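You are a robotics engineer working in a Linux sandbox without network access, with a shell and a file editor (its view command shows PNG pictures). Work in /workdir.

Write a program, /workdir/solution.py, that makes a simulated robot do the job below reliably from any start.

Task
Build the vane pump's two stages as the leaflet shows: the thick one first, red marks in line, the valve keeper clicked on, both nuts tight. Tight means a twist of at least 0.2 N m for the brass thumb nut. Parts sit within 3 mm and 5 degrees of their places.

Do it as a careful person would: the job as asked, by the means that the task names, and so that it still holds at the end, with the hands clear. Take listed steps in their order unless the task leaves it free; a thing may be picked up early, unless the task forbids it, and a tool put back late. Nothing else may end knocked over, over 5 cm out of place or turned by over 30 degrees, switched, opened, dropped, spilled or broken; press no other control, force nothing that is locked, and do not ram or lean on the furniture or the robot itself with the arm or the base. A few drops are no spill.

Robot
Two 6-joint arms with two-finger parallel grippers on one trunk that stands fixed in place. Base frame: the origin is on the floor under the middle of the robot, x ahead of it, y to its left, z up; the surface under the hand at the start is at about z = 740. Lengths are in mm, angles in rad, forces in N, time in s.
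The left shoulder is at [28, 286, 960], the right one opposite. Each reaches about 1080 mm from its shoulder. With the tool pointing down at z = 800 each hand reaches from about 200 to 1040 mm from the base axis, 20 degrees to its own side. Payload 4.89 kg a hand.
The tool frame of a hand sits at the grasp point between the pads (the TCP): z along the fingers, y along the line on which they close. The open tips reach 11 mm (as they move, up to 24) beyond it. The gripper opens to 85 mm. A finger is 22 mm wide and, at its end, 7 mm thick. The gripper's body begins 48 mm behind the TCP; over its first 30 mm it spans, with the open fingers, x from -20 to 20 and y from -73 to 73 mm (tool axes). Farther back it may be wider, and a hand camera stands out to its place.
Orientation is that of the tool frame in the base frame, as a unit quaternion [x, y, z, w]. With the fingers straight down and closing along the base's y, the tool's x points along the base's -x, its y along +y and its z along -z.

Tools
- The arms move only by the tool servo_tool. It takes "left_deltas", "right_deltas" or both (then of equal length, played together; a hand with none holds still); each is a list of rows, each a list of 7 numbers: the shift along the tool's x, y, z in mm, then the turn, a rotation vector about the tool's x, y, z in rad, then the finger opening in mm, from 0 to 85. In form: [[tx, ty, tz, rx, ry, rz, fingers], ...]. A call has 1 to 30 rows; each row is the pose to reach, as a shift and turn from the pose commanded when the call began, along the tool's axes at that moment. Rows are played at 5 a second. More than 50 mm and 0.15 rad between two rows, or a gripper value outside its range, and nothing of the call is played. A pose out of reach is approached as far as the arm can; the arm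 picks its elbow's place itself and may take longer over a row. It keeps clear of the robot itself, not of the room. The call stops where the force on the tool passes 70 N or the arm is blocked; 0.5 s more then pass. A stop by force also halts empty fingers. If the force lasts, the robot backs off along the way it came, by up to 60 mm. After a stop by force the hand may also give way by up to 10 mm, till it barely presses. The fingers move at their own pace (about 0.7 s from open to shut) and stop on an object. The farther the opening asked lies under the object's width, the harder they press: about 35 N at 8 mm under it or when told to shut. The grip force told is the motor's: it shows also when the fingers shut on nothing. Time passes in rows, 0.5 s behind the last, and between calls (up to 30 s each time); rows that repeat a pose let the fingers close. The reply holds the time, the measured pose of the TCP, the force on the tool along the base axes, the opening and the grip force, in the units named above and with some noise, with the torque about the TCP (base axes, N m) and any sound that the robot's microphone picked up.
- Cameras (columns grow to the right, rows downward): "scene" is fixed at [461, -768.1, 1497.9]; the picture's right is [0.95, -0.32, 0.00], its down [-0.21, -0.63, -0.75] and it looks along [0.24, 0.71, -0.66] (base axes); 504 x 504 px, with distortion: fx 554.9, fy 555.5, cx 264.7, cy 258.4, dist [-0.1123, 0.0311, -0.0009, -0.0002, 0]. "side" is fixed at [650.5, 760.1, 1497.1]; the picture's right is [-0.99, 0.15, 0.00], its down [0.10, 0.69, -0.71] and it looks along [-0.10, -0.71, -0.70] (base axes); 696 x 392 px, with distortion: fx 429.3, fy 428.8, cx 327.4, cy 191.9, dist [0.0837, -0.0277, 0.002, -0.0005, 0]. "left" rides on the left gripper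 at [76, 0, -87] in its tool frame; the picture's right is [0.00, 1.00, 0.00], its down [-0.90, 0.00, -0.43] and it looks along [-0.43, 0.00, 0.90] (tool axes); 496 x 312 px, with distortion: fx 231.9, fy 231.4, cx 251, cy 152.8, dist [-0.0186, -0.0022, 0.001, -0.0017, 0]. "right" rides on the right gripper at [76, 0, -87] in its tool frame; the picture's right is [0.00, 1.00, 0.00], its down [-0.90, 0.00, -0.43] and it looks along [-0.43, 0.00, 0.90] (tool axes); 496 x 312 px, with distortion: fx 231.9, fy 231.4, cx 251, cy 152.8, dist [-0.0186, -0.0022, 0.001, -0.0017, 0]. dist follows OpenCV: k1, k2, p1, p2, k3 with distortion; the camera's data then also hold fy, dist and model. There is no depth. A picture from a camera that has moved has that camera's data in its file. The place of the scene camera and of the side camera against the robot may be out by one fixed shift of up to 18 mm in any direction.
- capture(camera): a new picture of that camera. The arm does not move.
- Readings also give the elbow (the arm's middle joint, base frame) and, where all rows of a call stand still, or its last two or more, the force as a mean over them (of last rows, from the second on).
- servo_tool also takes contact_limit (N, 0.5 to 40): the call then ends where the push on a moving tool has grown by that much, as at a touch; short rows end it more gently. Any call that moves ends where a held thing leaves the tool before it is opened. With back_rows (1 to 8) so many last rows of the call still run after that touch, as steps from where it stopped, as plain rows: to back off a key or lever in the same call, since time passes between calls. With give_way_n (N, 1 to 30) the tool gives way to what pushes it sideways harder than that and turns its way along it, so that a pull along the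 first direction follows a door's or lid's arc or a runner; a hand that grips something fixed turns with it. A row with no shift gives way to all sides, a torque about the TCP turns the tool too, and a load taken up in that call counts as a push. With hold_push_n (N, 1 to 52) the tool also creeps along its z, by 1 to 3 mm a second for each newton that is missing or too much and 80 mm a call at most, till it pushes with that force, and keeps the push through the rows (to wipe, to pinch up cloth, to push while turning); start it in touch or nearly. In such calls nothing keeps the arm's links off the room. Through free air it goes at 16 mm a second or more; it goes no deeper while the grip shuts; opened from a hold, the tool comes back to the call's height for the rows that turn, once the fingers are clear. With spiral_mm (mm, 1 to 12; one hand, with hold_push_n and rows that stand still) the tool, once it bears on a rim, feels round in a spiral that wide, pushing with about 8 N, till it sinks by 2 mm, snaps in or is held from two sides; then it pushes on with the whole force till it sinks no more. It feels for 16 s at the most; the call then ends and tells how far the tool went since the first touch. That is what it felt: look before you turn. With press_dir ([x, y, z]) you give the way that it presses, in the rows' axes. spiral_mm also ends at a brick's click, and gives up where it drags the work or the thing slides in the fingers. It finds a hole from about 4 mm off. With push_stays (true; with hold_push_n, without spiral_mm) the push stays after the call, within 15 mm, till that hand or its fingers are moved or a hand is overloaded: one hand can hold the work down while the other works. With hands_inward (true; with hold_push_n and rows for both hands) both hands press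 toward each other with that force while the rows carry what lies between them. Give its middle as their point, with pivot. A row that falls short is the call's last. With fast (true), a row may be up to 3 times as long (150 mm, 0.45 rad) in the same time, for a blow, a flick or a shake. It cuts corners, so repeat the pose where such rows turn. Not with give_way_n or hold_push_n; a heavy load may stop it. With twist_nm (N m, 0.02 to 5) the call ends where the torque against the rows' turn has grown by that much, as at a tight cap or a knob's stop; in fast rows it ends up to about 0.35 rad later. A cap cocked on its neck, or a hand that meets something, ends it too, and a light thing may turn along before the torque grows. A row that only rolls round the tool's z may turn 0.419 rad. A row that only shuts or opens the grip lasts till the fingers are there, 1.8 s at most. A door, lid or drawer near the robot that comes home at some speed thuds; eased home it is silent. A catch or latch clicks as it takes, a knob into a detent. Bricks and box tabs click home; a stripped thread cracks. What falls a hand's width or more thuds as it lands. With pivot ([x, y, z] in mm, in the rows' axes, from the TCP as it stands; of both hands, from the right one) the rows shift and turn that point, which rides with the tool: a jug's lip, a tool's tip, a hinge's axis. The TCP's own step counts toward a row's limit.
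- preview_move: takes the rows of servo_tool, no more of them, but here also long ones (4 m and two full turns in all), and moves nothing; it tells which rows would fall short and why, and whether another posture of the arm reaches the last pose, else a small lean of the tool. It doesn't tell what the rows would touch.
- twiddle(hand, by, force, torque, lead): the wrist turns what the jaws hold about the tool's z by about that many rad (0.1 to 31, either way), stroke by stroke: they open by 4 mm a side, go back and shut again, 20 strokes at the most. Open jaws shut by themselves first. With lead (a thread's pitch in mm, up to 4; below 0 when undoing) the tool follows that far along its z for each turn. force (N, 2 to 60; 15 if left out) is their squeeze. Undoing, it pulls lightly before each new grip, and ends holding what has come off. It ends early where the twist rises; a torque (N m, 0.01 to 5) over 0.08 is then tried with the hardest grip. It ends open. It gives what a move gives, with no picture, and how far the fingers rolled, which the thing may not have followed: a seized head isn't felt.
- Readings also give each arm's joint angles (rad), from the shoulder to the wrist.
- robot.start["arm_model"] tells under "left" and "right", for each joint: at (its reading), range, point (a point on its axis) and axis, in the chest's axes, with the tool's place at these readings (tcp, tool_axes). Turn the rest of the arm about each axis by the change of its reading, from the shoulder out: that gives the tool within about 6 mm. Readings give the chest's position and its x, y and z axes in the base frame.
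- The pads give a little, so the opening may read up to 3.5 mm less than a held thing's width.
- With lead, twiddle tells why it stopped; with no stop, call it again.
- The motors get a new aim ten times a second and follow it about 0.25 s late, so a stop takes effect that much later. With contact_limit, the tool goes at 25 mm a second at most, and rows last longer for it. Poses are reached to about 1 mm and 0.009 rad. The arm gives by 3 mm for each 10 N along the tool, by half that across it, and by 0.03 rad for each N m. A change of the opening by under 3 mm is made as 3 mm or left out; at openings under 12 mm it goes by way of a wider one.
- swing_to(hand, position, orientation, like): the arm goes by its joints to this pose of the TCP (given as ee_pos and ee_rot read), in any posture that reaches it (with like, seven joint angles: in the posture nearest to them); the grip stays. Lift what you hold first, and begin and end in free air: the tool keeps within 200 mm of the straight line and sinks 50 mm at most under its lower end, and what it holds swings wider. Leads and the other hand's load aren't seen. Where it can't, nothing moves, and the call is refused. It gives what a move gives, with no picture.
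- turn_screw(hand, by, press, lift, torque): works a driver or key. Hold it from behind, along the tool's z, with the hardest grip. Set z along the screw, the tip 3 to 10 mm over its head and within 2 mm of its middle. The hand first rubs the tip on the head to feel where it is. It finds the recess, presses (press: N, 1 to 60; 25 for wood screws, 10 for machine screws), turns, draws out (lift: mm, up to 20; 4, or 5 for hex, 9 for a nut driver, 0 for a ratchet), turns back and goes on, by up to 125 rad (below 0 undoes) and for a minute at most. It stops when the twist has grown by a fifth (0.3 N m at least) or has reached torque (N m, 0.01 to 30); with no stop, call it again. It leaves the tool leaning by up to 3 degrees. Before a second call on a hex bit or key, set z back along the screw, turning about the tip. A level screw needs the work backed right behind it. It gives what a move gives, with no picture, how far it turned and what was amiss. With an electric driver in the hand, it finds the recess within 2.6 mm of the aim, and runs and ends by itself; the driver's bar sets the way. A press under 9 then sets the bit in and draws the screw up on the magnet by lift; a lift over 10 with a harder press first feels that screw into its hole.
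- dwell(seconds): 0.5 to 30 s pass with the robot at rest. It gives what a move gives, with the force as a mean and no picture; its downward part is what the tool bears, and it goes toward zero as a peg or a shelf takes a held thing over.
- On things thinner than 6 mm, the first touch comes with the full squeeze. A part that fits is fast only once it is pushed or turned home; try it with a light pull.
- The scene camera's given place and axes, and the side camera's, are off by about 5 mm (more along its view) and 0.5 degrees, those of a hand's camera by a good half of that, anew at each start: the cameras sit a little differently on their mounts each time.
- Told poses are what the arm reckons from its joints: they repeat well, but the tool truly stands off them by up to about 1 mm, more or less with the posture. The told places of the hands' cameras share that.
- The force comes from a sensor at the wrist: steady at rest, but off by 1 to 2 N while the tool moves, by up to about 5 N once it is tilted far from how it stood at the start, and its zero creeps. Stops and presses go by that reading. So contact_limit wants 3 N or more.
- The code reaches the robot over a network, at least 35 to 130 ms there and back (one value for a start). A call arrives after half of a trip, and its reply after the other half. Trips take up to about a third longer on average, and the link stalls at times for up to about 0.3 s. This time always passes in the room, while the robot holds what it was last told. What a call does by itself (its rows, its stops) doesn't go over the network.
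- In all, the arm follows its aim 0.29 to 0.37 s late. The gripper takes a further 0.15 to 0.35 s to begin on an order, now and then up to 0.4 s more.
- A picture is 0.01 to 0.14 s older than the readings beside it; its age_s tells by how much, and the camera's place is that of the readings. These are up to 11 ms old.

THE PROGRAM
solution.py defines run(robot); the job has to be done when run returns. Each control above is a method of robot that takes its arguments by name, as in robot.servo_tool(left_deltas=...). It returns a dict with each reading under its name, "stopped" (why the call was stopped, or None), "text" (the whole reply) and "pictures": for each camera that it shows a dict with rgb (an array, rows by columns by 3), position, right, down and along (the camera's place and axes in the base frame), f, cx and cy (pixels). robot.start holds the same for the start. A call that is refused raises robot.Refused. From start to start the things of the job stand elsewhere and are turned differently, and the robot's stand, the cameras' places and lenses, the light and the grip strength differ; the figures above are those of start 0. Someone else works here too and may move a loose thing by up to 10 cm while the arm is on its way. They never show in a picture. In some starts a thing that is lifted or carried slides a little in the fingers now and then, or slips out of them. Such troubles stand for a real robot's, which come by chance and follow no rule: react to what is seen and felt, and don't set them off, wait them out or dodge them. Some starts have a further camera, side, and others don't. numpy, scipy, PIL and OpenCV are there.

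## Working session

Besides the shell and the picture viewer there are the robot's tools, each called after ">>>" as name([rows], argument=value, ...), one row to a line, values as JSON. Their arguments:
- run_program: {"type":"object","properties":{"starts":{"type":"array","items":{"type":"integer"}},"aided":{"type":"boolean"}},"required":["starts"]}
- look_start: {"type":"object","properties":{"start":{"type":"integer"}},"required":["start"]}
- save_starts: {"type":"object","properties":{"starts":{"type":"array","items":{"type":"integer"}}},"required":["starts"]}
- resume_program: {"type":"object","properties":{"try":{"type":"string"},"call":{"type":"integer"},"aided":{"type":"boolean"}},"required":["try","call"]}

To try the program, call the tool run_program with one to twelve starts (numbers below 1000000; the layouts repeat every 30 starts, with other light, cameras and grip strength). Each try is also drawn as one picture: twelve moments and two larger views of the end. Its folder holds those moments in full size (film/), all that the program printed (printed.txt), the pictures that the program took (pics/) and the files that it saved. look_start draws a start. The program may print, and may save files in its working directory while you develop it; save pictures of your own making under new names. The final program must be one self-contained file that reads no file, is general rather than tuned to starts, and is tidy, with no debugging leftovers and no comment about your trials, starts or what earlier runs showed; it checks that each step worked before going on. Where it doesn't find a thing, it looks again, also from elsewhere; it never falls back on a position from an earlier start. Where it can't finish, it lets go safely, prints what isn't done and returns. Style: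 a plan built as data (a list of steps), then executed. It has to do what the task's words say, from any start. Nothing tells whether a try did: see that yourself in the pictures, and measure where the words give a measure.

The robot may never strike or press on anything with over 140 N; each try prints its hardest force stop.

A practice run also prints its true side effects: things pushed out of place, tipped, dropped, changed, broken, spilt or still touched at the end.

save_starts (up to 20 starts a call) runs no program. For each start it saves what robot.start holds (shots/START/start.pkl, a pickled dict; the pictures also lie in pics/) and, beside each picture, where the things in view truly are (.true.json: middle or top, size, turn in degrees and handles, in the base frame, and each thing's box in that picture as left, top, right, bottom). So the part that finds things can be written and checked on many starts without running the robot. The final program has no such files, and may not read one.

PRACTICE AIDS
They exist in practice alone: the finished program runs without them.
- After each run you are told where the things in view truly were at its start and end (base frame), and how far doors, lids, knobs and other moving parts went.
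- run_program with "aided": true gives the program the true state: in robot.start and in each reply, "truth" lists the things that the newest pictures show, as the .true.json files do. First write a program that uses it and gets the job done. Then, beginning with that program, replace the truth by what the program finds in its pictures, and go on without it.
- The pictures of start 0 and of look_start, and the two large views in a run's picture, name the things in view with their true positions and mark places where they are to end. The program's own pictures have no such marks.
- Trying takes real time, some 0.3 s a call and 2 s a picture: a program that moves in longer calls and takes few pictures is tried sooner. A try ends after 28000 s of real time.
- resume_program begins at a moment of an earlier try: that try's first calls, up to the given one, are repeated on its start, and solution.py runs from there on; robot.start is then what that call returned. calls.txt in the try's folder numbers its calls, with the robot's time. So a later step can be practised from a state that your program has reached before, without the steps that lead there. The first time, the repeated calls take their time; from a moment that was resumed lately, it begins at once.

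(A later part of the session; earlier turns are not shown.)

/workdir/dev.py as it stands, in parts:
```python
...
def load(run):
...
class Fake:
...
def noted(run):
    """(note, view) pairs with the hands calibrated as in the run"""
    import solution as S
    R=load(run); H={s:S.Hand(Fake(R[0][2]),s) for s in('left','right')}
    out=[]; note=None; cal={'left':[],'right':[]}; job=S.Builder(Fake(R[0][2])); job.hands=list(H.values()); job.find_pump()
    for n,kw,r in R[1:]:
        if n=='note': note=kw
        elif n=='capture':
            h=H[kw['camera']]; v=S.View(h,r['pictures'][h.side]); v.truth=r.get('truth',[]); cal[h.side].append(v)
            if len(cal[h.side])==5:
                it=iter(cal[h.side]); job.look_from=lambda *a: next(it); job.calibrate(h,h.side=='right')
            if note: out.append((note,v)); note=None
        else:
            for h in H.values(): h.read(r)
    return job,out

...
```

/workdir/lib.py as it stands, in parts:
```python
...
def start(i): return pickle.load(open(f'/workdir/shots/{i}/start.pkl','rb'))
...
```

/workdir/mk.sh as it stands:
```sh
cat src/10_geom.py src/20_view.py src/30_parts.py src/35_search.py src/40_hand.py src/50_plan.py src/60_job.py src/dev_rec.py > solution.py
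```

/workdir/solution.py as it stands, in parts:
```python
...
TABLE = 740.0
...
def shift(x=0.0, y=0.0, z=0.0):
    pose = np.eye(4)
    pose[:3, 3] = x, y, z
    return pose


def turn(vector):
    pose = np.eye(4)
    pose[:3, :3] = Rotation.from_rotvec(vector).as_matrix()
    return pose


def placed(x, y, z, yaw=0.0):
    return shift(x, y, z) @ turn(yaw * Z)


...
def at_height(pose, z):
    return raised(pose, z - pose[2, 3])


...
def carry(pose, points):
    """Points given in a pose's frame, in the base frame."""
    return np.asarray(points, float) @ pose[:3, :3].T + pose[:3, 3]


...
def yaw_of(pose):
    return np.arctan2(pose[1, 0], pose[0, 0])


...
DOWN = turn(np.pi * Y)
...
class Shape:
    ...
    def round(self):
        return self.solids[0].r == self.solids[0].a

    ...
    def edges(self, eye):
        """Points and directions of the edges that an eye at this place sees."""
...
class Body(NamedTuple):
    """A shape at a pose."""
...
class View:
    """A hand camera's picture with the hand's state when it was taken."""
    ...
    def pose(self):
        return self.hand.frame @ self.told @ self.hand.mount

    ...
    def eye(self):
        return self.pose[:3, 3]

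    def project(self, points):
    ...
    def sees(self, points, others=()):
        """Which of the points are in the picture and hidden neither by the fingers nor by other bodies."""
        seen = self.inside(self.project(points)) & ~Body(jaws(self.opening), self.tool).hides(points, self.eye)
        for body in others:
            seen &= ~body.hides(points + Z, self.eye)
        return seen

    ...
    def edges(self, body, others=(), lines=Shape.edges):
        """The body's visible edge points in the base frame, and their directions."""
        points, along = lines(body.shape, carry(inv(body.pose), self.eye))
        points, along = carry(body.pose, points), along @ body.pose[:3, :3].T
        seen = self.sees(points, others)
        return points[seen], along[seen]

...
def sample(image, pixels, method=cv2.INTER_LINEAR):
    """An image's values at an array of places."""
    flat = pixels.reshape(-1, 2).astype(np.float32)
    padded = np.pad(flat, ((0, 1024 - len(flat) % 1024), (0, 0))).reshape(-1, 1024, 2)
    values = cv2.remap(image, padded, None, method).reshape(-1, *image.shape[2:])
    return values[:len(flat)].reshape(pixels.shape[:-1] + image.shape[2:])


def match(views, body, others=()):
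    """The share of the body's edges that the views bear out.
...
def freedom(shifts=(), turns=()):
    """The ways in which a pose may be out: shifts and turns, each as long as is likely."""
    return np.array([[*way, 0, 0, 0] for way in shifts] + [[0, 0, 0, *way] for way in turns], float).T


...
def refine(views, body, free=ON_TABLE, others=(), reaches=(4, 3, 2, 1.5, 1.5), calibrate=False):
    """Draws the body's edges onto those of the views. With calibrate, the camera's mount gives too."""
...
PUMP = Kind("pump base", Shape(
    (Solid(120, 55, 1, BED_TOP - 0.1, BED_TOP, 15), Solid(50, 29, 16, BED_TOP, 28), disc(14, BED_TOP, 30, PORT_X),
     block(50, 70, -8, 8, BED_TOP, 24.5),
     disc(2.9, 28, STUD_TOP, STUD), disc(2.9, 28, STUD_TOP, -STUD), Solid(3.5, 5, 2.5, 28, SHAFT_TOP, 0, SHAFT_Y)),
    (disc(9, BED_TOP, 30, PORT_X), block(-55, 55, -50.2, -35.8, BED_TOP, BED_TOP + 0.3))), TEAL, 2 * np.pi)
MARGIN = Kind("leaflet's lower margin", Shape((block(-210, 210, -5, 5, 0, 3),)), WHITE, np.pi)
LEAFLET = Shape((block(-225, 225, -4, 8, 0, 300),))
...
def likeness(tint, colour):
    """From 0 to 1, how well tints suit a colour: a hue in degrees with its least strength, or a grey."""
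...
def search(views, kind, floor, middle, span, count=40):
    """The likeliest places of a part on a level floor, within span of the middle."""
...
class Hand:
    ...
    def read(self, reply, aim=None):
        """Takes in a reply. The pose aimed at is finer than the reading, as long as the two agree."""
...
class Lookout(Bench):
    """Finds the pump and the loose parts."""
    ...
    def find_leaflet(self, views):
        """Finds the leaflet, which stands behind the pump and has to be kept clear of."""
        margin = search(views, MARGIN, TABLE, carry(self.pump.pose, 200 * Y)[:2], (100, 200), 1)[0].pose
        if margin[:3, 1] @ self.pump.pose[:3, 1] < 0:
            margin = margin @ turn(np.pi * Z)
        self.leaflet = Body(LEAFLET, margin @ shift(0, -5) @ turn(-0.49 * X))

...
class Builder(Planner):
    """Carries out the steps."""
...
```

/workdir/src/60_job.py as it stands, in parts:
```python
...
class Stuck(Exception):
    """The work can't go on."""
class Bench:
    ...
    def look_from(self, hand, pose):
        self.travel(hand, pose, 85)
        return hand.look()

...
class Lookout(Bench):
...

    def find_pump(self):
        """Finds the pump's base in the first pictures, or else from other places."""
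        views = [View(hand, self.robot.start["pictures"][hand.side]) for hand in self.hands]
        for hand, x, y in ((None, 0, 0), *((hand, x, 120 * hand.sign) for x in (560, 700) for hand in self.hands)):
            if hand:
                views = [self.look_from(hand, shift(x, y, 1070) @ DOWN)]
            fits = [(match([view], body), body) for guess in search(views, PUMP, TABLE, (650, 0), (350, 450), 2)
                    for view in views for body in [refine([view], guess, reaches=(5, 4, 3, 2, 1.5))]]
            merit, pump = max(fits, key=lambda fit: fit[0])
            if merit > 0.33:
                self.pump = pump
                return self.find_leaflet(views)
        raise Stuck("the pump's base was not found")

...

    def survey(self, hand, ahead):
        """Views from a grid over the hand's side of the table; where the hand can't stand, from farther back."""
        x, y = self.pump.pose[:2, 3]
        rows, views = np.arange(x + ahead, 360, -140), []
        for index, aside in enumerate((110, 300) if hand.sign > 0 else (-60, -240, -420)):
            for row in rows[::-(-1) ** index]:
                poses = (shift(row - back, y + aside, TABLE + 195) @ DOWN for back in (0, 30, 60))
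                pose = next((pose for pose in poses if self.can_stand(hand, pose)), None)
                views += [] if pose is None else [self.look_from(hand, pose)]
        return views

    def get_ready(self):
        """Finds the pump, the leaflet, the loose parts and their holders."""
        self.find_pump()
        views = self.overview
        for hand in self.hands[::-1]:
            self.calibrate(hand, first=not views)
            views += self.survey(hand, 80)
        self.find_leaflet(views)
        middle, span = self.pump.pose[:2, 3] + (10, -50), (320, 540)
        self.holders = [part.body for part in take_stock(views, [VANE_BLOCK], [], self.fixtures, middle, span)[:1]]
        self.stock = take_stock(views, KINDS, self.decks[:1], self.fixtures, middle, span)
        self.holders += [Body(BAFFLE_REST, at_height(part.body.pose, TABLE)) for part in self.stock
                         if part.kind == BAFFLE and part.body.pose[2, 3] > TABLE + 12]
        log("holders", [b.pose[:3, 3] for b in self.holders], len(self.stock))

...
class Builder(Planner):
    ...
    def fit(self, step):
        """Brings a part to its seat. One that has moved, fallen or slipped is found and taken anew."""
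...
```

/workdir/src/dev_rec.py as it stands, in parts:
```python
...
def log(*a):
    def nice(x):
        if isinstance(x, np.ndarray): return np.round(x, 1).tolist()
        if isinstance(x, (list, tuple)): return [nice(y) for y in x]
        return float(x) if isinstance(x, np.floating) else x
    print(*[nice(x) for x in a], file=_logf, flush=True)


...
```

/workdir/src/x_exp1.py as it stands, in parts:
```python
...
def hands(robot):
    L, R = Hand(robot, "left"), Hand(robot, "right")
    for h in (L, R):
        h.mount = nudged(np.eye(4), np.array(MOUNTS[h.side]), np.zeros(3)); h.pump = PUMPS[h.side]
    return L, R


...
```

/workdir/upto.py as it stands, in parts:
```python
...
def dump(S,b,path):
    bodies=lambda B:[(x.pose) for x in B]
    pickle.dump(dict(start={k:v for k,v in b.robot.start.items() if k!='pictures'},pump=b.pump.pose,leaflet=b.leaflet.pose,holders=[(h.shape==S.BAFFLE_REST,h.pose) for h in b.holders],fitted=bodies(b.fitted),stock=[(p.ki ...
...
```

View /workdir/v/p94.png

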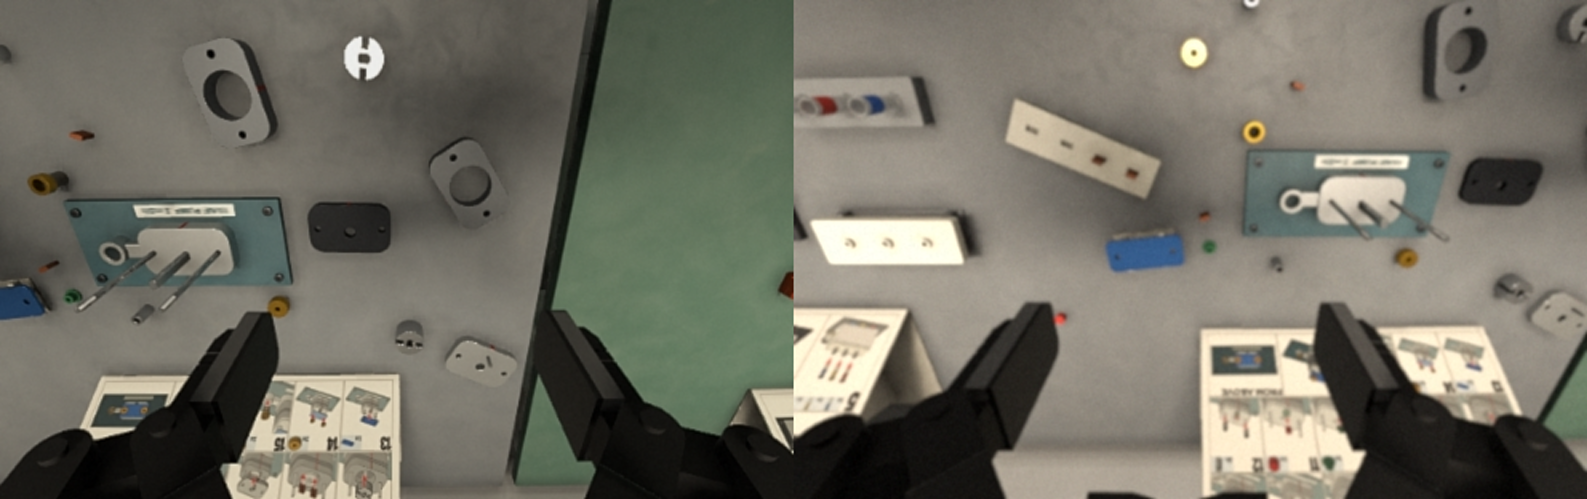

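```bash
cd /workdir && sh mk.sh && cat > t70.py <<'E'
import solution as S, numpy as np, glob, json, cv2, pickle, re, sys, time
from dev import Fake
base=pickle.load(open('shots/94/start.pkl','rb'))
def firsts():
    seen=set()
    for d in sorted(glob.glob('runs/*/pics'))+sorted(glob.glob('shots/*/pics')):
        m=re.search(r'(?:start|shots/)(\d+)',d); n=int(m.group(1))
        if n in seen: continue
        try:
            P={}
            for c in ('left','right'):
                p=json.load(open(f'{d}/000_{c}.json')); p['rgb']=cv2.imread(f'{d}/000_{c}.png')[...,::-1].copy(); P[c]=p
        except Exception: continue
        if P['left']['position'][2]<1000 or P['right']['position'][2]<1000: continue
        seen.add(n); st=dict(base); st['pictures']=P
        yield n,st
if __name__=='__main__':
  for n,st in firsts():
    if len(sys.argv)>1 and str(n) not in sys.argv[1:]: continue
    B=S.Builder(Fake(st)); views=[S.View(h,st['pictures'][h.side]) for h in B.hands]
    out=[]
    for i,g in enumerate(S.search(views,S.PUMP,S.TABLE,(650,0),(350,450),4)):
        for v in views:
            b=S.refine([v],g,reaches=(5,4,3,2,1.5))
            pts=b.face; seen=v.sees(pts)
            col=S.likeness(S.sample(v.tint,v.project(pts[seen])),S.TEAL).mean() if seen.any() else 0
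            out.append((i,v.hand.side[0],b.pose[:2,3].round().astype(int).tolist(),round(np.degrees(S.yaw_of(b.pose))),round(S.match([v],b),2),round(seen.mean(),2),round(float(col),2),len(v.edges(b)[0])))
    print(n); [print('   ',o) for o in out]
E
python3 t70.py 94 4 34 64
```

```text
4
    (0, 'l', [617, 120], -90, np.float64(0.64), np.float64(0.73), 0.08, 363)
    (0, 'r', [617, 119], -90, np.float64(0.53), np.float64(1.0), 0.82, 617)
    (1, 'l', [616, 90], 90, np.float64(0.21), np.float64(0.71), 0.05, 416)
    (1, 'r', [618, 91], 90, np.float64(0.15), np.float64(1.0), 0.69, 580)
    (2, 'l', [902, 38], 87, np.float64(0.05), np.float64(0.98), 0.0, 526)
    (2, 'r', [901, 35], 92, np.float64(0.11), np.float64(1.0), 0.11, 559)
    (3, 'l', [766, 200], 93, np.float64(0.11), np.float64(1.0), 0.0, 590)
    (3, 'r', [762, 205], 90, np.float64(0.04), np.float64(0.95), 0.0, 397)
34
    (0, 'l', [614, 121], -90, np.float64(0.54), np.float64(1.0), 0.8, 595)
    (0, 'r', [617, 121], -90, np.float64(0.57), np.float64(1.0), 0.8, 618)
    (1, 'l', [618, 91], 92, np.float64(0.14), np.float64(1.0), 0.72, 591)
    (1, 'r', [617, 92], 90, np.float64(0.16), np.float64(1.0), 0.7, 580)
    (2, 'l', [918, -10], -1, np.float64(0.18), np.float64(0.31), 0.1, 66)
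    (2, 'r', [923, -12], 0, np.float64(0.11), np.float64(1.0), 0.08, 551)
    (3, 'l', [951, -11], 0, np.float64(0.48), np.float64(0.15), 0.39, 24)
    (3, 'r', [956, -16], -3, np.float64(0.13), np.float64(1.0), 0.16, 526)
64
    (0, 'l', [617, 121], -90, np.float64(0.69), np.float64(0.6), 0.05, 285)
    (0, 'r', [618, 121], -90, np.float64(0.6), np.float64(1.0), 0.78, 616)
    (1, 'l', [926, -13], 0, np.float64(0.01), np.float64(0.53), 0.0, 228)
    (1, 'r', [925, -11], 1, np.float64(0.12), np.float64(1.0), 0.11, 479)
    (2, 'l', [873, 71], -89, np.float64(0.11), np.float64(0.95), 0.0, 512)
    (2, 'r', [875, 72], -90, np.float64(0.06), np.float64(0.69), 0.25, 544)
    (3, 'l', [598, -448], 91, np.float64(0.0), np.float64(0.0), 0.0, 0)
    (3, 'r', [598, -452], 90, np.float64(0.19), np.float64(0.8), 0.0, 469)
94
    (0, 'l', [623, 122], -89, np.float64(0.59), np.float64(1.0), 0.81, 595)
    (0, 'r', [619, 117], -90, np.float64(0.55), np.float64(1.0), 0.8, 617)
    (1, 'l', [965, -16], 3, np.float64(0.78), np.float64(0.0), 0.0, 14)
    (1, 'r', [957, -16], 0, np.float64(0.13), np.float64(1.0), 0.16, 485)
    (2, 'l', [931, -15], 1, np.float64(0.54), np.float64(0.13), 0.0, 24)
    (2, 'r', [925, -15], 1, np.float64(0.12), np.float64(1.0), 0.08, 500)
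    (3, 'l', [909, 33], 95, np.float64(0.25), np.float64(0.18), 0.0, 41)
    (3, 'r', [903, 35], 92, np.float64(0.06), np.float64(0.76), 0.08, 512)
```

```bash
cd /workdir && cat > t71.py <<'E'
import solution as S, numpy as np, pickle
from dev import Fake
from t70 import firsts
R={}
for n,st in firsts():
    B=S.Builder(Fake(st)); views=[S.View(h,st['pictures'][h.side]) for h in B.hands]
    out=[]
    for i,g in enumerate(S.search(views,S.PUMP,S.TABLE,(650,0),(350,450),4)):
        for v in views:
            b=S.refine([v],g,reaches=(5,4,3,2,1.5))
            pts=b.face; seen=v.sees(pts)
            col=S.likeness(S.sample(v.tint,v.project(pts[seen])),S.TEAL).mean() if seen.any() else 0
            out.append((i,v.hand.side[0],*b.pose[:2,3],np.degrees(S.yaw_of(b.pose)),S.match([v],b),seen.mean(),float(col),len(v.edges(b)[0])))
    best=max(out,key=lambda o:o[5]*o[6])
    B.pump=S.Body(S.PUMP.shape,S.placed(best[2],best[3],S.TABLE,np.radians(best[4]))); B.find_leaflet(views)
    R[n]=(out,S.inv(B.pump.pose)@B.leaflet.pose)
pickle.dump(R,open('first.pkl','wb'))
E
time python3 t71.py; python3 - <<'E'
import pickle,numpy as np
R=pickle.load(open('/workdir/first.pkl','rb'))
rows=[]
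for n,(out,L) in sorted(R.items(),key=lambda k:(k[0]%30,k[0])):
    best=max(out,key=lambda o:o[5]*o[6])
    false=[o for o in out if np.hypot(o[2]-best[2],o[3]-best[3])>15]
    f=max(false,key=lambda o:o[5]*o[6])
    rows.append((n,best,f,L))
print(len(rows))
print('true min',sorted((round(b[5]*b[6],2),n) for n,b,f,L in rows)[:10])
print('false max',sorted((round(f[5]*f[6],2),n) for n,b,f,L in rows)[-10:])
print('rank',np.bincount([b[0] for n,b,f,L in rows]))
for k in range(30):
    r=[x for x in rows if x[0]%30==k]
    P=np.array([b[2:5] for n,b,f,L in r]); Ls=np.array([[*L[:2,3],np.degrees(np.arctan2(L[1,0],L[0,0]))] for n,b,f,L in r])
    print(k,len(r),P.mean(0).round(),np.ptp(P,axis=0).round(),'leaflet',np.median(Ls,0).round(),np.ptp(Ls,axis=0).round())
E
```

```text
136
true min [(np.float64(0.16), 1), (np.float64(0.37), 201), (np.float64(0.42), 51), (np.float64(0.44), 11), (np.float64(0.47), 111), (np.float64(0.48), 130), (np.float64(0.49), 204), (np.float64(0.5), 10), (np.float64(0.5), 81), (np.float64(0.51), 26)]
false max [(np.float64(0.2), 19), (np.float64(0.2), 41), (np.float64(0.2), 43), (np.float64(0.2), 49), (np.float64(0.2), 55), (np.float64(0.2), 65), (np.float64(0.2), 70), (np.float64(0.2), 99), (np.float64(0.2), 130), (np.float64(0.21), 57)]
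rank [135   0   0   1]
0 5 [672.  17. -90.] [ 4. 10.  0.] leaflet [ 56. 195.   4.] [230. 109. 172.]
1 5 [ 732.   92. -108.] [316. 370.  90.] leaflet [ -1. 286.  -9.] [382. 180. 161.]
2 5 [719. 118. -90.] [ 2. 10.  1.] leaflet [-17. 203.  -7.] [371.  97. 162.]
3 5 [620.  68. -90.] [ 5. 10.  1.] leaflet [ 55. 219.  -7.] [191.  83.  83.]
4 5 [619. 121. -90.] [6. 3. 1.] leaflet [-24. 207.  -0.] [195.  97.  84.]
5 5 [570.  19. -90.] [5. 3. 1.] leaflet [-61. 215. -11.] [8. 4. 2.]
6 5 [622.  72. -90.] [12. 10.  0.] leaflet [-64. 211.  -4.] [ 8. 12.  6.]
7 5 [668.  20. -90.] [8. 8. 1.] leaflet [-20. 215.   6.] [12.  4.  1.]
8 5 [666.  22. -90.] [6. 6. 0.] leaflet [ 52. 179.  -2.] [16.  0.  2.]
9 4 [668.  19. -90.] [6. 6. 1.] leaflet [ 70. 197.  -1.] [12.  8.  2.]
10 5 [768.  68. -90.] [4. 8. 0.] leaflet [ 49. 207.   9.] [331.  92.  73.]
11 4 [768.  18. -90.] [8. 8. 1.] leaflet [-54. 191.  -0.] [136.   5.   2.]
12 4 [570.  67. -90.] [ 5. 12.  0.] leaflet [-62. 207.  -2.] [8. 4. 0.]
13 4 [770. 120. -90.] [7. 3. 1.] leaflet [129. 226.  10.] [312.  26.  72.]
14 4 [719. 170. -90.] [5. 8. 0.] leaflet [-128.  194.   -5.] [72. 13.  2.]
15 4 [566. 120. -90.] [3. 6. 0.] leaflet [ 52. 215.   6.] [12.  0.  0.]
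16 4 [673.  70. -90.] [5. 5. 0.] leaflet [ 82. 236.  39.] [222. 129.  99.]
17 4 [722. -30. -90.] [5. 7. 1.] leaflet [106. 211.   4.] [32.  6.  3.]
18 4 [669.  20. -90.] [4. 4. 0.] leaflet [136. 195.  -0.] [8. 1. 2.]
19 4 [619.  68. -90.] [7. 2. 0.] leaflet [ 54. 181.  -2.] [12.  4.  0.]
20 5 [621.  18. -90.] [5. 8. 0.] leaflet [ -4. 203.  -5.] [12. 12.  2.]
21 5 [769.  19. -90.] [4. 8. 2.] leaflet [ 20. 191.  -3.] [183.  95.  77.]
22 5 [570.  19. -90.] [2. 9. 0.] leaflet [ 32. 195.  -4.] [12.  4.  0.]
23 5 [621. 120. -90.] [6. 5. 1.] leaflet [ 13. 215.   7.] [12.  8.  2.]
24 5 [718.  68. -90.] [7. 9. 0.] leaflet [-28. 215.   4.] [12.  8.  2.]
25 5 [568.  72. -90.] [4. 8. 0.] leaflet [  0. 219.   4.] [12.  0.  0.]
26 4 [667.  19. -90.] [9. 9. 0.] leaflet [-11. 219. -11.] [108.  20.   5.]
27 4 [570. 118. -90.] [7. 5. 1.] leaflet [-23. 209.   6.] [24.  4.  1.]
28 4 [618.  23. -90.] [9. 4. 0.] leaflet [122. 181.   2.] [183. 121.  81.]
29 4 [671. 117. -90.] [6. 5. 0.] leaflet [ 47. 246.  43.] [252.  76.  71.]
real	3m55.069s
user	3m53.207s
sys	0m0.232s
```

```bash
cd /workdir && ls -d runs/*start1 runs/*start1_* 2>/dev/null; python3 - <<'E'
import pickle,numpy as np
R=pickle.load(open('/workdir/first.pkl','rb'))
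for n in (1,201,51,11):
    print(n)
    for o in R[n][0]: print('  ',[round(float(x),2) if not isinstance(x,str) else x for x in o])
bad=[]
for k in range(30):
    r=[(n,R[n][1]) for n in R if n%30==k]
    print(k,[(n,*L[:2,3].round().astype(int).tolist(),round(np.degrees(np.arctan2(L[1,0],L[0,0])))) for n,L in r])
E
```

```text
runs/002_start1
runs/015_start1
runs/017_start1
runs/023_start1
1
   [0.0, 'l', 668.6, 13.11, -90.01, 0.15, 1.0, 0.31, 596.0]
   [0.0, 'r', 668.54, 16.97, -91.08, 0.09, 1.0, 0.21, 615.0]
   [1.0, 'l', 958.62, -96.06, 77.59, 0.08, 0.36, 0.27, 97.0]
   [1.0, 'r', 949.24, -103.9, 81.37, 0.07, 0.98, 0.14, 547.0]
   [2.0, 'l', 987.3, 41.93, 76.86, 0.08, 0.56, 0.0, 331.0]
   [2.0, 'r', 987.55, 44.52, 78.77, 0.2, 0.42, 0.04, 216.0]
   [3.0, 'l', 983.51, 386.84, -179.94, 0.16, 1.0, 0.0, 572.0]
   [3.0, 'r', 991.18, 391.85, -177.73, 0.12, 0.47, 0.0, 242.0]
201
   [0.0, 'l', 766.68, 23.27, -88.79, 0.47, 0.78, 0.79, 387.0]
   [0.0, 'r', 771.27, 20.92, -89.45, 0.52, 0.69, 0.84, 369.0]
   [1.0, 'l', 770.28, -18.57, 90.2, 0.14, 0.84, 0.71, 326.0]
   [1.0, 'r', 773.01, -12.88, 89.65, 0.27, 0.64, 0.88, 275.0]
   [2.0, 'l', 818.53, 74.78, 0.24, 0.1, 1.0, 0.24, 563.0]
   [2.0, 'r', 815.4, 76.58, 6.37, 0.34, 0.31, 0.59, 59.0]
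   [3.0, 'l', 849.72, 79.56, -177.14, 0.08, 1.0, 0.29, 615.0]
   [3.0, 'r', 850.18, 82.08, -172.16, 0.3, 0.29, 0.56, 59.0]
51
   [0.0, 'l', 770.76, 13.69, -89.98, 0.54, 0.73, 0.86, 338.0]
   [0.0, 'r', 768.58, 19.57, -89.87, 0.52, 0.8, 0.76, 395.0]
   [1.0, 'l', 995.83, -56.4, -97.3, 0.14, 0.47, 0.05, 201.0]
   [1.0, 'r', 994.49, -51.0, -90.71, 0.17, 0.8, 0.2, 464.0]
   [2.0, 'l', 904.03, 82.56, 87.92, 0.12, 0.96, 0.0, 558.0]
   [2.0, 'r', 892.77, 82.37, 89.55, 0.07, 0.38, 0.0, 166.0]
   [3.0, 'l', 612.89, 382.58, 179.8, 0.08, 1.0, 0.0, 587.0]
   [3.0, 'r', 618.0, 384.0, -178.67, 0.0, 0.0, 0.0, 0.0]
11
   [0.0, 'l', 763.29, 23.0, -88.86, 0.46, 0.78, 0.84, 348.0]
   [0.0, 'r', 764.65, 14.08, -90.62, 0.52, 0.85, 0.8, 398.0]
   [1.0, 'l', 1001.27, -4.98, -93.08, 0.12, 0.51, 0.05, 273.0]
   [1.0, 'r', 998.77, -4.45, -86.79, 0.14, 0.73, 0.11, 493.0]
   [2.0, 'l', 896.6, -57.37, 89.7, 0.07, 0.4, 0.0, 128.0]
   [2.0, 'r', 898.46, -34.67, 91.2, 0.16, 0.49, 0.0, 328.0]
   [3.0, 'l', 651.33, 388.7, 179.96, 0.14, 1.0, 0.0, 615.0]
   [3.0, 'r', 647.06, 389.66, 179.81, 0.29, 0.05, 0.0, 19.0]
0 [(0, 68, 195, 4), (30, -157, 296, -90), (60, 56, 191, 4), (90, 72, 195, 4), (210, -119, 300, 82)]
1 [(1, -43, 395, 75), (31, 194, 293, -86), (61, -188, 286, 76), (91, -1, 215, -9), (211, 3, 215, -9)]
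2 [(2, -21, 207, -7), (32, 175, 201, -88), (62, -196, 297, 74), (92, -12, 203, -6), (212, -17, 203, -7)]
3 [(3, 51, 219, -7), (33, 63, 219, -7), (63, 55, 215, -7), (93, 59, 215, -7), (213, -128, 298, 76)]
4 [(4, -24, 203, 0), (34, 171, 300, -84), (64, -24, 207, 0), (94, -20, 203, -1), (214, -24, 211, 0)]
5 [(5, -61, 215, -11), (35, -61, 216, -10), (65, -61, 219, -9), (95, -53, 215, -11), (215, -61, 215, -11)]
6 [(6, -68, 203, 2), (36, -64, 215, -4), (66, -68, 215, -2), (96, -64, 207, -4), (216, -60, 211, -4)]
7 [(7, -11, 215, 5), (37, -24, 211, 6), (67, -20, 211, 6), (97, -20, 215, 6), (217, -16, 215, 5)]
8 [(8, 48, 179, -2), (38, 52, 179, -2), (68, 64, 179, -4), (98, 56, 179, -2), (218, 48, 179, -4)]
9 [(9, 68, 199, -2), (39, 72, 203, 0), (69, 64, 195, -2), (99, 76, 195, 0)]
10 [(10, 49, 203, 9), (40, -131, 291, 81), (100, 201, 224, 8), (70, 49, 207, 9), (130, 45, 199, 10)]
11 [(11, -56, 190, 1), (41, -188, 191, -2), (101, -52, 195, 0), (71, -52, 191, 0)]
12 [(12, -60, 203, -2), (42, -64, 207, -2), (102, -60, 207, -2), (72, -68, 207, -2)]
13 [(13, 201, 230, 9), (43, 189, 228, 9), (103, -111, 224, 81), (73, 69, 204, 11)]
14 [(14, -172, 194, -3), (44, -100, 190, -5), (104, -156, 203, -5), (74, -100, 195, -5)]
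15 [(15, 61, 215, 5), (45, 48, 215, 6), (105, 52, 215, 6), (75, 52, 215, 6)]
16 [(16, 189, 300, 90), (46, -25, 171, -9), (106, -29, 171, -7), (76, 193, 300, 86)]
17 [(17, 100, 211, 4), (47, 112, 211, 4), (107, 128, 214, 1), (77, 96, 208, 4)]
18 [(18, 136, 195, 0), (48, 140, 195, 0), (108, 132, 196, 0), (78, 136, 196, -2)]
19 [(19, 48, 183, -2), (49, 60, 179, -2), (109, 56, 179, -2), (79, 52, 183, -2)]
20 [(20, -4, 199, -4), (50, -4, 203, -5), (110, 8, 203, -5), (80, -4, 203, -6), (200, -4, 211, -3)]
21 [(21, -155, 282, 74), (51, 16, 191, -4), (111, 20, 187, -4), (81, 20, 191, -3), (201, 28, 190, -3)]
22 [(22, 24, 195, -3), (52, 32, 191, -4), (112, 36, 195, -4), (82, 32, 191, -4), (202, 24, 195, -4)]
23 [(23, 16, 215, 6), (53, 9, 215, 7), (113, 13, 215, 8), (83, 21, 219, 7), (203, 13, 211, 7)]
24 [(24, -36, 215, 4), (54, -28, 215, 6), (114, -28, 215, 4), (84, -24, 219, 4), (204, -36, 211, 4)]
25 [(25, 0, 219, 4), (55, 0, 219, 3), (115, 0, 219, 4), (85, 8, 219, 4), (205, -4, 219, 4)]
26 [(26, -9, 219, -9), (56, -13, 219, -11), (86, -105, 239, -15), (206, 3, 219, -11)]
27 [(27, -28, 207, 6), (57, -8, 211, 6), (87, -32, 211, 6), (207, -19, 207, 7)]
28 [(28, 124, 179, 2), (58, 120, 179, 2), (88, -47, 300, 82), (208, 136, 183, 2)]
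29 [(29, 137, 207, 9), (59, 201, 220, 9), (89, -51, 271, 81), (209, -43, 283, 77)]
```

```bash
cd /workdir && cp -r src old/src_056b && python3 - <<'E'
p='src/60_job.py'; s=open(p).read()
a=s.index('    def find_pump(self):'); b=s.index('    def survey(self, hand, ahead):')
s=s[:a]+'''    def sight_pump(self, views):
        """Places the pump's base and the leaflet roughly. Tells whether the views show most of the base."""
        fits = [(match([view], body) * view.sees(body.face).mean(), body)
                for guess in search(views, PUMP, TABLE, (650, 0), (350, 450), 4)
                for view in views for body in [refine([view], guess, reaches=(5, 4, 3, 2, 1.5))]]
        merit, pump = max(fits, key=lambda fit: fit[0])
        log("pump", round(merit, 2), pump.pose[:3, 3])
        if merit > 0.3:
            self.pump = pump
            self.find_leaflet(views)
        return merit > 0.3

    def find_leaflet(self, views):
        """Finds the leaflet, which stands behind the pump, about in line with it, and has to be kept clear of."""
        margins = search(views, MARGIN, TABLE, carry(self.pump.pose, 200 * Y)[:2], (100, 200))
        margin = max(margins, key=lambda body: abs(body.pose[:3, 1] @ self.pump.pose[:3, 1]) > 0.9).pose
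        if margin[:3, 1] @ self.pump.pose[:3, 1] < 0:
            margin = margin @ turn(np.pi * Z)
        self.leaflet = Body(LEAFLET, margin @ shift(0, -5) @ turn(-0.49 * X))

    def calibrate(self, hand, first):
        """Learns the camera's mount from the pump's base, and makes the arms agree on where that is.

        Tells whether the base was seen well enough for that.
        """
        x, y = self.pump.pose[:2, 3]
        for height in (175, 195):
            views = [self.look_from(hand, placed(x, y, TABLE + height, yaw) @ turn(lean * Y) @ DOWN)
                     for yaw, lean in ((0, 0), (0, 0.45), (0, -0.6), (np.pi / 2, 0), (-np.pi / 2, 0))]
            seen = refine(views, self.pump, freedom((5 * X, 5 * Y, Z), (0.1 * Z,)),
                          reaches=(10, 8, 6, 4, 3, 2, 1.5, 1.5, 1.2), calibrate=True)
            log("calibration", hand.side, round(match(views, seen), 2), seen.pose[:3, 3])
            if match(views, seen) > 0.4:
                if first:
                    self.pump = Body(seen.shape, at_height(seen.pose, TABLE))
                hand.frame = self.pump.pose @ inv(seen.pose)
                hand.pose = views[-1].tool
                return True
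            hand.mount = np.eye(4)
        return False

    def find_pump(self, hand):
        """Finds the pump's base in the first pictures, or else from other places, and makes sure of it from close by."""
        first = [View(each, self.robot.start["pictures"][each.side]) for each in self.hands]
        later = ([self.look_from(each, shift(x, 120 * each.sign, 1070) @ DOWN)] for x in (560, 700) for each in self.hands)
        for views in itertools.chain([first], later):
            if self.sight_pump(views) and self.calibrate(hand, first=True):
                return
            self.pump = self.leaflet = None
        raise Stuck("the pump's base was not found")

'''+s[b:]
s=s.replace('''        self.find_pump()
        views = self.overview
        for hand in self.hands[::-1]:
            self.calibrate(hand, first=not views)
            views += self.survey(hand, 80)
        self.find_leaflet(views)
''','''        left, right = self.hands
        self.find_pump(right)
        views = self.overview = self.survey(right, 80)
        if not self.calibrate(left, first=False):
            raise Stuck("the left camera does not show the pump's base well")
        views += self.survey(left, 80)
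        self.find_leaflet(views)
''')
s=s.replace('''        """Finds the pump's base in the first pictures, or else from other places, and makes sure of it from close by."""
        first = [View(each, self.robot.start["pictures"][each.side]) for each in self.hands]
        later = ([self.look_from(each, shift(x, 120 * each.sign, 1070) @ DOWN)] for x in (560, 700) for each in self.hands)
''','''        """Finds the pump's base in the first pictures, or else from elsewhere; the hand makes sure from close by."""
        first = [View(each, self.robot.start["pictures"][each.side]) for each in self.hands]
        later = ([self.look_from(each, shift(x, 120 * each.sign, 1070) @ DOWN)]
                 for x in (560, 700) for each in self.hands)
''')
open(p,'w').write(s)
p='dev.py'; s=open(p).read()
s=s.replace("job.find_pump()","job.sight_pump([S.View(h,R[0][2]['pictures'][h.side]) for h in job.hands])")
open(p,'w').write(s)
E
sh mk.sh; grep -n "def log" -A12 src/dev_rec.py | head -30; cat > t72.py <<'E'
import solution as S, numpy as np, pickle
from dev import Fake
from t70 import firsts
S.log=lambda *a,**k:None
R={}
for n,st in firsts():
    if n==1: st=pickle.load(open('shots/1/start.pkl','rb'))
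    B=S.Builder(Fake(st)); views=[S.View(h,st['pictures'][h.side]) for h in B.hands]
    ok=B.sight_pump(views)
    R[n]=(ok,B.pump.pose if ok else None,S.inv(B.pump.pose)@B.leaflet.pose if ok else None)
for k in range(30):
    r=[(n,*R[n]) for n in R if n%30==k]
    print(k,[n for n,ok,P,L in r if not ok],np.ptp([P[:2,3] for n,ok,P,L in r if ok],axis=0).round(),[(*L[:2,3].round().astype(int).tolist(),round(np.degrees(np.arctan2(L[1,0],L[0,0])))) for n,ok,P,L in r if ok])
E
time python3 t72.py
```

```text
45:def log(*a):
46-    def nice(x):
47-        if isinstance(x, np.ndarray): return np.round(x, 1).tolist()
48-        if isinstance(x, (list, tuple)): return [nice(y) for y in x]
49-        return float(x) if isinstance(x, np.floating) else x
50-    print(*[nice(x) for x in a], file=_logf, flush=True)
51-
52-
53-def tilt_of(body):
54-    return round(float(np.degrees(np.arccos(np.clip(body.pose[2, 2], -1, 1)))))
55-
56-
57-def truth_all(kind):
0 [] [ 4. 10.] [(68, 195, 4), (64, 195, 4), (56, 191, 4), (72, 195, 4), (60, 191, 3)]
1 [] [4. 8.] [(3, 219, -9), (-1, 211, -9), (3, 211, -9), (-1, 215, -9), (3, 215, -9)]
2 [] [ 2. 10.] [(-21, 207, -7), (-13, 215, -5), (-9, 203, -7), (-12, 203, -6), (-17, 203, -7)]
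3 [] [ 5. 10.] [(51, 219, -7), (63, 219, -7), (55, 215, -7), (59, 215, -7), (59, 219, -7)]
4 [] [6. 3.] [(-24, 203, 0), (-24, 207, 0), (-24, 207, 0), (-20, 203, -1), (-24, 211, 0)]
5 [] [5. 3.] [(-61, 215, -11), (-61, 216, -10), (-61, 219, -9), (-53, 215, -11), (-61, 215, -11)]
6 [] [12. 10.] [(-68, 203, 2), (-64, 215, -4), (-68, 215, -2), (-64, 207, -4), (-60, 211, -4)]
7 [] [8. 8.] [(-11, 215, 5), (-24, 211, 6), (-20, 211, 6), (-20, 215, 6), (-16, 215, 5)]
8 [] [6. 6.] [(48, 179, -2), (52, 179, -2), (64, 179, -4), (56, 179, -2), (48, 179, -4)]
9 [] [6. 6.] [(68, 199, -2), (72, 203, 0), (64, 195, -2), (76, 195, 0)]
10 [] [4. 8.] [(49, 203, 9), (49, 207, 9), (201, 224, 8), (49, 207, 9), (45, 199, 10)]
11 [] [8. 8.] [(-56, 190, 1), (-188, 191, -2), (-52, 195, 0), (-52, 191, 0)]
12 [] [ 5. 12.] [(-60, 203, -2), (-64, 207, -2), (-60, 207, -2), (-68, 207, -2)]
13 [] [7. 3.] [(201, 230, 9), (189, 228, 9), (81, 207, 9), (69, 204, 11)]
14 [] [5. 8.] [(-172, 194, -3), (-100, 190, -5), (-156, 203, -5), (-100, 195, -5)]
15 [] [3. 6.] [(61, 215, 5), (48, 215, 6), (52, 215, 6), (52, 215, 6)]
16 [] [5. 5.] [(-25, 171, -7), (-25, 171, -9), (-29, 171, -7), (-29, 175, -9)]
17 [] [5. 7.] [(100, 211, 4), (112, 211, 4), (128, 214, 1), (96, 208, 4)]
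18 [] [4. 4.] [(136, 195, 0), (140, 195, 0), (132, 196, 0), (136, 196, -2)]
19 [] [7. 2.] [(48, 183, -2), (60, 179, -2), (56, 179, -2), (52, 183, -2)]
20 [] [5. 8.] [(-4, 199, -4), (-4, 203, -5), (8, 203, -5), (-4, 203, -6), (-4, 211, -3)]
21 [] [4. 8.] [(196, 175, -4), (16, 191, -4), (20, 187, -4), (20, 191, -3), (28, 190, -3)]
22 [] [2. 9.] [(24, 195, -3), (32, 191, -4), (36, 195, -4), (32, 191, -4), (24, 195, -4)]
23 [] [6. 5.] [(16, 215, 6), (9, 215, 7), (13, 215, 8), (21, 219, 7), (13, 211, 7)]
24 [] [7. 9.] [(-36, 215, 4), (-28, 215, 6), (-28, 215, 4), (-24, 219, 4), (-36, 211, 4)]
25 [] [4. 8.] [(0, 219, 4), (0, 219, 3), (0, 219, 4), (8, 219, 4), (-4, 219, 4)]
26 [] [9. 9.] [(-9, 219, -9), (-13, 219, -11), (-105, 239, -15), (3, 219, -11)]
27 [] [7. 5.] [(-28, 207, 6), (-8, 211, 6), (-32, 211, 6), (-19, 207, 7)]
28 [] [9. 4.] [(124, 179, 2), (120, 179, 2), (132, 175, 3), (136, 183, 2)]
29 [] [6. 5.] [(137, 207, 9), (201, 220, 9), (133, 207, 7), (137, 207, 9)]
real	3m47.943s
user	3m45.324s
sys	0m0.673s
```

```bash
cd /workdir && sh mk.sh && cat src/dev_rec.py | sed -n 1,45p; tail -25 src/dev_rec.py
```

```text
# ---- development recorder
import pickle as _pickle


class _Rec:
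    def __init__(self, robot):
        self._r, self.start, self.Refused, self.n = robot, robot.start, robot.Refused, 0
        self._f = open("rec.pkl", "wb")
        self._put("start", {}, robot.start)

    def _put(self, name, kw, reply):
        r = dict(reply)
        r["pictures"] = {k: dict(p, rgb=cv2.imencode(".png", p["rgb"])[1]) for k, p in reply.get("pictures", {}).items()}
        _pickle.dump((name, kw, r), self._f)
        self._f.flush()

    def note(self, label, **kw):
        _pickle.dump(("note", dict(kw, label=label), {}), self._f)

    def __getattr__(self, name):
        fn = getattr(self._r, name)

        def call(**kw):
            reply = fn(**kw)
            self.n += 1
            if 'truth' in reply: _last['truth'] = reply['truth']
            if name == 'servo_tool' and ((reply['stopped'] and 'contact_limit' not in kw and 'hold_push_n' not in kw) or 'heard' in reply['text']): log('  !', self.n, reply['stopped'], [l for l in reply['text'].split('\n') if l.startswith('heard')])
            self._put(name, kw, reply)
            return reply
        return call


_run = run


def run(robot):
    _run(_Rec(robot))


_logf = open("log.txt", "w")


def log(*a):


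_last = {}


def truth_stage(step):
    T = [t for t in _last.get("truth") or [] if ("vane" in t["name"] or "rotor" in t["name"]) and "block" not in t["name"] and abs(t["centre"][2] - 740 - (step.entry + step.seat[2]) / 2) < 3]
    return "TRUE", [int(t["yaw"] % 180 - 90) for t in sorted(T, key=lambda t: ("vane" in t["name"], t["centre"][1]))]


def told(hold):
    if hold.cost == np.inf:
        return ["hold none"]
    return ["hold", hold.hand.side, round(hold.cost, 1), "seat" if hold.to_seat else ("to", hold.end[:3, 3], round(hold.end[2, 2], 1)), "width", round(hold.width, 1), "tool", hold.tool[:3, 3], hold.tool[:3, 2].round(2).tolist()]


_read = Hand.read


def _reading(self, reply, aim=None):
    self.reply, self.force = reply, np.array(reply.get(f"{self.side}_mean force", reply[f"{self.side}_ft_force"]))
    return _read(self, reply, aim)


Hand.read = _reading
```

```bash
cd /workdir && sh mk.sh && cat >> solution.py <<'E'


# ---- drill: a wrong first sighting
_sight, _count = Lookout.sight_pump, [0]


def _wrong(self, views):
    ok = _sight(self, views)
    _count[0] += 1
    if _count[0] == 1 and ok:
        self.pump = Body(self.pump.shape, shift(-70, -60) @ self.pump.pose)
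    return ok


Lookout.sight_pump = _wrong
PLAN = PLAN[:2]
E
grep -n "^PLAN" -A22 src/50_plan.py
```

```text
36:PLAN = [
37-    Step(THICK_STATOR, (0, 0, 28), STUD_TOP),
38-    Step(THICK_ROTOR, (0, SHAFT_Y, 28), SHAFT_TOP, drop=10.5),
39-    Step(LONG_VANE, (VANE_X, SHAFT_Y, 28), 54, drop=11),
40-    Step(LONG_VANE, (-VANE_X, SHAFT_Y, 28), 54, drop=11, finish="square"),
41-    Step(MIDDLE_PLATE, (0, 0, 54), STUD_TOP),
42-    Step(THIN_STATOR, (0, 0, 64), STUD_TOP),
43-    Step(THIN_ROTOR, (0, SHAFT_Y, 64), SHAFT_TOP, drop=10.5),
44-    Step(SHORT_VANE, (VANE_X, SHAFT_Y, 64), 82, drop=11),
45-    Step(SHORT_VANE, (-VANE_X, SHAFT_Y, 64), 82, drop=11, finish="square"),
46-    Step(END_PLATE, (0, 0, 82), STUD_TOP),
47-    Step(VALVE, (0, PIN_Y, 94), 112),
48-    Step(KEEPER, (0, PIN_Y, 105), 112, short=2, finish="click"),
49-    Step(SLEEVE, (STUD, 0, 94), STUD_TOP),
50-    Step(SLEEVE, (-STUD, 0, 94), STUD_TOP),
51-    Step(BAFFLE, (0, 0, 120), STUD_TOP),
52-    Step(NUT, (STUD, 0, 124), STUD_TOP, short=6, finish="tighten"),
53-    Step(NUT, (-STUD, 0, 124), STUD_TOP, short=6, finish="tighten"),
54-    Step(STRAINER, (PORT_X, 0, 10), 30),
55-]
56-TIGHT, FIRM, PITCH = 0.3, 0.4, 1.0
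```

>>> run_program(starts=[94,21], aided=true)

```text
start 94: the program ran to its end; ended at 312 s after 137 calls; force stops 0; side effects: none; picture: runs/058_start94/film.png
truly, at the start (base frame, mm): thick stator middle [459.0, 199.0, 753.0], turned -168.0 degrees; thick rotor middle [751.0, 368.0, 753.0], turned 79.0 degrees; long vane middle [590.0, -149.0, 761.0], turned -114.0 degrees; long vane middle [573.0, -185.0, 761.0], turned -114.0 degrees; thin stator middle [550.0, 431.0, 749.0], turned 33.0 degrees; thin rotor middle [429.0, 326.0, 749.0], turned 172.0 degrees; short vane middle [495.0, 34.0, 749.0], turned -110.0 degrees; short vane middle [647.0, -64.0, 749.0], turned -71.0 degrees; black middle plate middle [601.0, 300.0, 745.0], turned -91.0 degrees; silver end plate middle [801.0, 465.0, 755.0], turned -117.0 degrees; exhaust valve middle [693.0, -57.0, 745.0], turned 72.0 degrees; inlet strainer middle [541.0, -12.0, 755.0], turned 57.0 degrees; blue oil baffle middle [696.0, -140.0, 756.0], turned -83.0 degrees; spacer sleeve middle [417.0, -22.0, 753.0], turned -98.0 degrees; spacer sleeve middle [714.0, 33.0, 753.0], turned 2.0 degrees; valve keeper middle [806.0, -270.0, 746.0], turned -27.0 degrees
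truly, at the end (base frame, mm): thick stator middle [620.0, 120.0, 781.0], turned -90.0 degrees; thick rotor middle [623.0, 121.0, 781.0], turned -89.0 degrees; long vane middle [590.0, -149.0, 761.0], turned -114.0 degrees; long vane middle [573.0, -185.0, 761.0], turned -114.0 degrees; thin stator middle [550.0, 431.0, 749.0], turned 33.0 degrees; thin rotor middle [429.0, 326.0, 749.0], turned 172.0 degrees; short vane middle [495.0, 34.0, 749.0], turned -110.0 degrees; short vane middle [647.0, -64.0, 749.0], turned -71.0 degrees; black middle plate middle [601.0, 300.0, 745.0], turned -91.0 degrees; silver end plate middle [801.0, 465.0, 755.0], turned -117.0 degrees; exhaust valve middle [693.0, -57.0, 745.0], turned 72.0 degrees; inlet strainer middle [541.0, -12.0, 755.0], turned 57.0 degrees; blue oil baffle middle [696.0, -140.0, 756.0], turned -83.0 degrees; spacer sleeve middle [417.0, -22.0, 753.0], turned -98.0 degrees; spacer sleeve middle [714.0, 33.0, 753.0], turned 2.0 degrees; valve keeper middle [806.0, -270.0, 746.0], turned -27.0 degrees
The pump is built.

start 21: the program ran to its end; ended at 319 s after 148 calls; force stops 0; side effects: none; picture: runs/058_start21/film.png
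truly, at the start (base frame, mm): thick stator middle [846.0, 179.0, 753.0], turned -93.0 degrees; thick rotor middle [909.0, 301.0, 753.0], turned -66.0 degrees; long vane middle [660.0, -225.0, 761.0], turned -93.0 degrees; long vane middle [658.0, -265.0, 761.0], turned -93.0 degrees; thin stator middle [783.0, 344.0, 749.0], turned 114.0 degrees; thin rotor middle [650.0, 237.0, 749.0], turned -40.0 degrees; short vane middle [760.0, -325.0, 749.0], turned 5.0 degrees; short vane middle [574.0, -378.0, 749.0], turned -17.0 degrees; black middle plate middle [646.0, -58.0, 745.0], turned -177.0 degrees; silver end plate middle [643.0, 333.0, 755.0], turned 30.0 degrees; exhaust valve middle [784.0, -160.0, 745.0], turned 96.0 degrees; inlet strainer middle [873.0, -373.0, 755.0], turned 81.0 degrees; blue oil baffle middle [882.0, -237.0, 756.0], turned -88.0 degrees; spacer sleeve middle [658.0, 68.0, 753.0], turned -59.0 degrees; spacer sleeve middle [754.0, -206.0, 753.0], turned -110.0 degrees; valve keeper middle [744.0, -142.0, 746.0], turned 116.0 degrees
truly, at the end (base frame, mm): thick stator middle [770.0, 20.0, 781.0], turned -90.0 degrees; thick rotor middle [774.0, 20.0, 781.0], turned -90.0 degrees; long vane middle [660.0, -225.0, 761.0], turned -93.0 degrees; long vane middle [658.0, -265.0, 761.0], turned -93.0 degrees; thin stator middle [783.0, 344.0, 749.0], turned 114.0 degrees; thin rotor middle [650.0, 237.0, 749.0], turned -40.0 degrees; short vane middle [760.0, -325.0, 749.0], turned 5.0 degrees; short vane middle [574.0, -378.0, 749.0], turned -17.0 degrees; black middle plate middle [646.0, -58.0, 745.0], turned -177.0 degrees; silver end plate middle [643.0, 333.0, 755.0], turned 30.0 degrees; exhaust valve middle [784.0, -160.0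, 745.0], turned 96.0 degrees; inlet strainer middle [873.0, -373.0, 755.0], turned 81.0 degrees; blue oil baffle middle [882.0, -237.0, 756.0], turned -88.0 degrees; spacer sleeve middle [658.0, 68.0, 753.0], turned -59.0 degrees; spacer sleeve middle [754.0, -206.0, 753.0], turned -110.0 degrees; valve keeper middle [744.0, -142.0, 746.0], turned 116.0 degrees
The pump is built.
```

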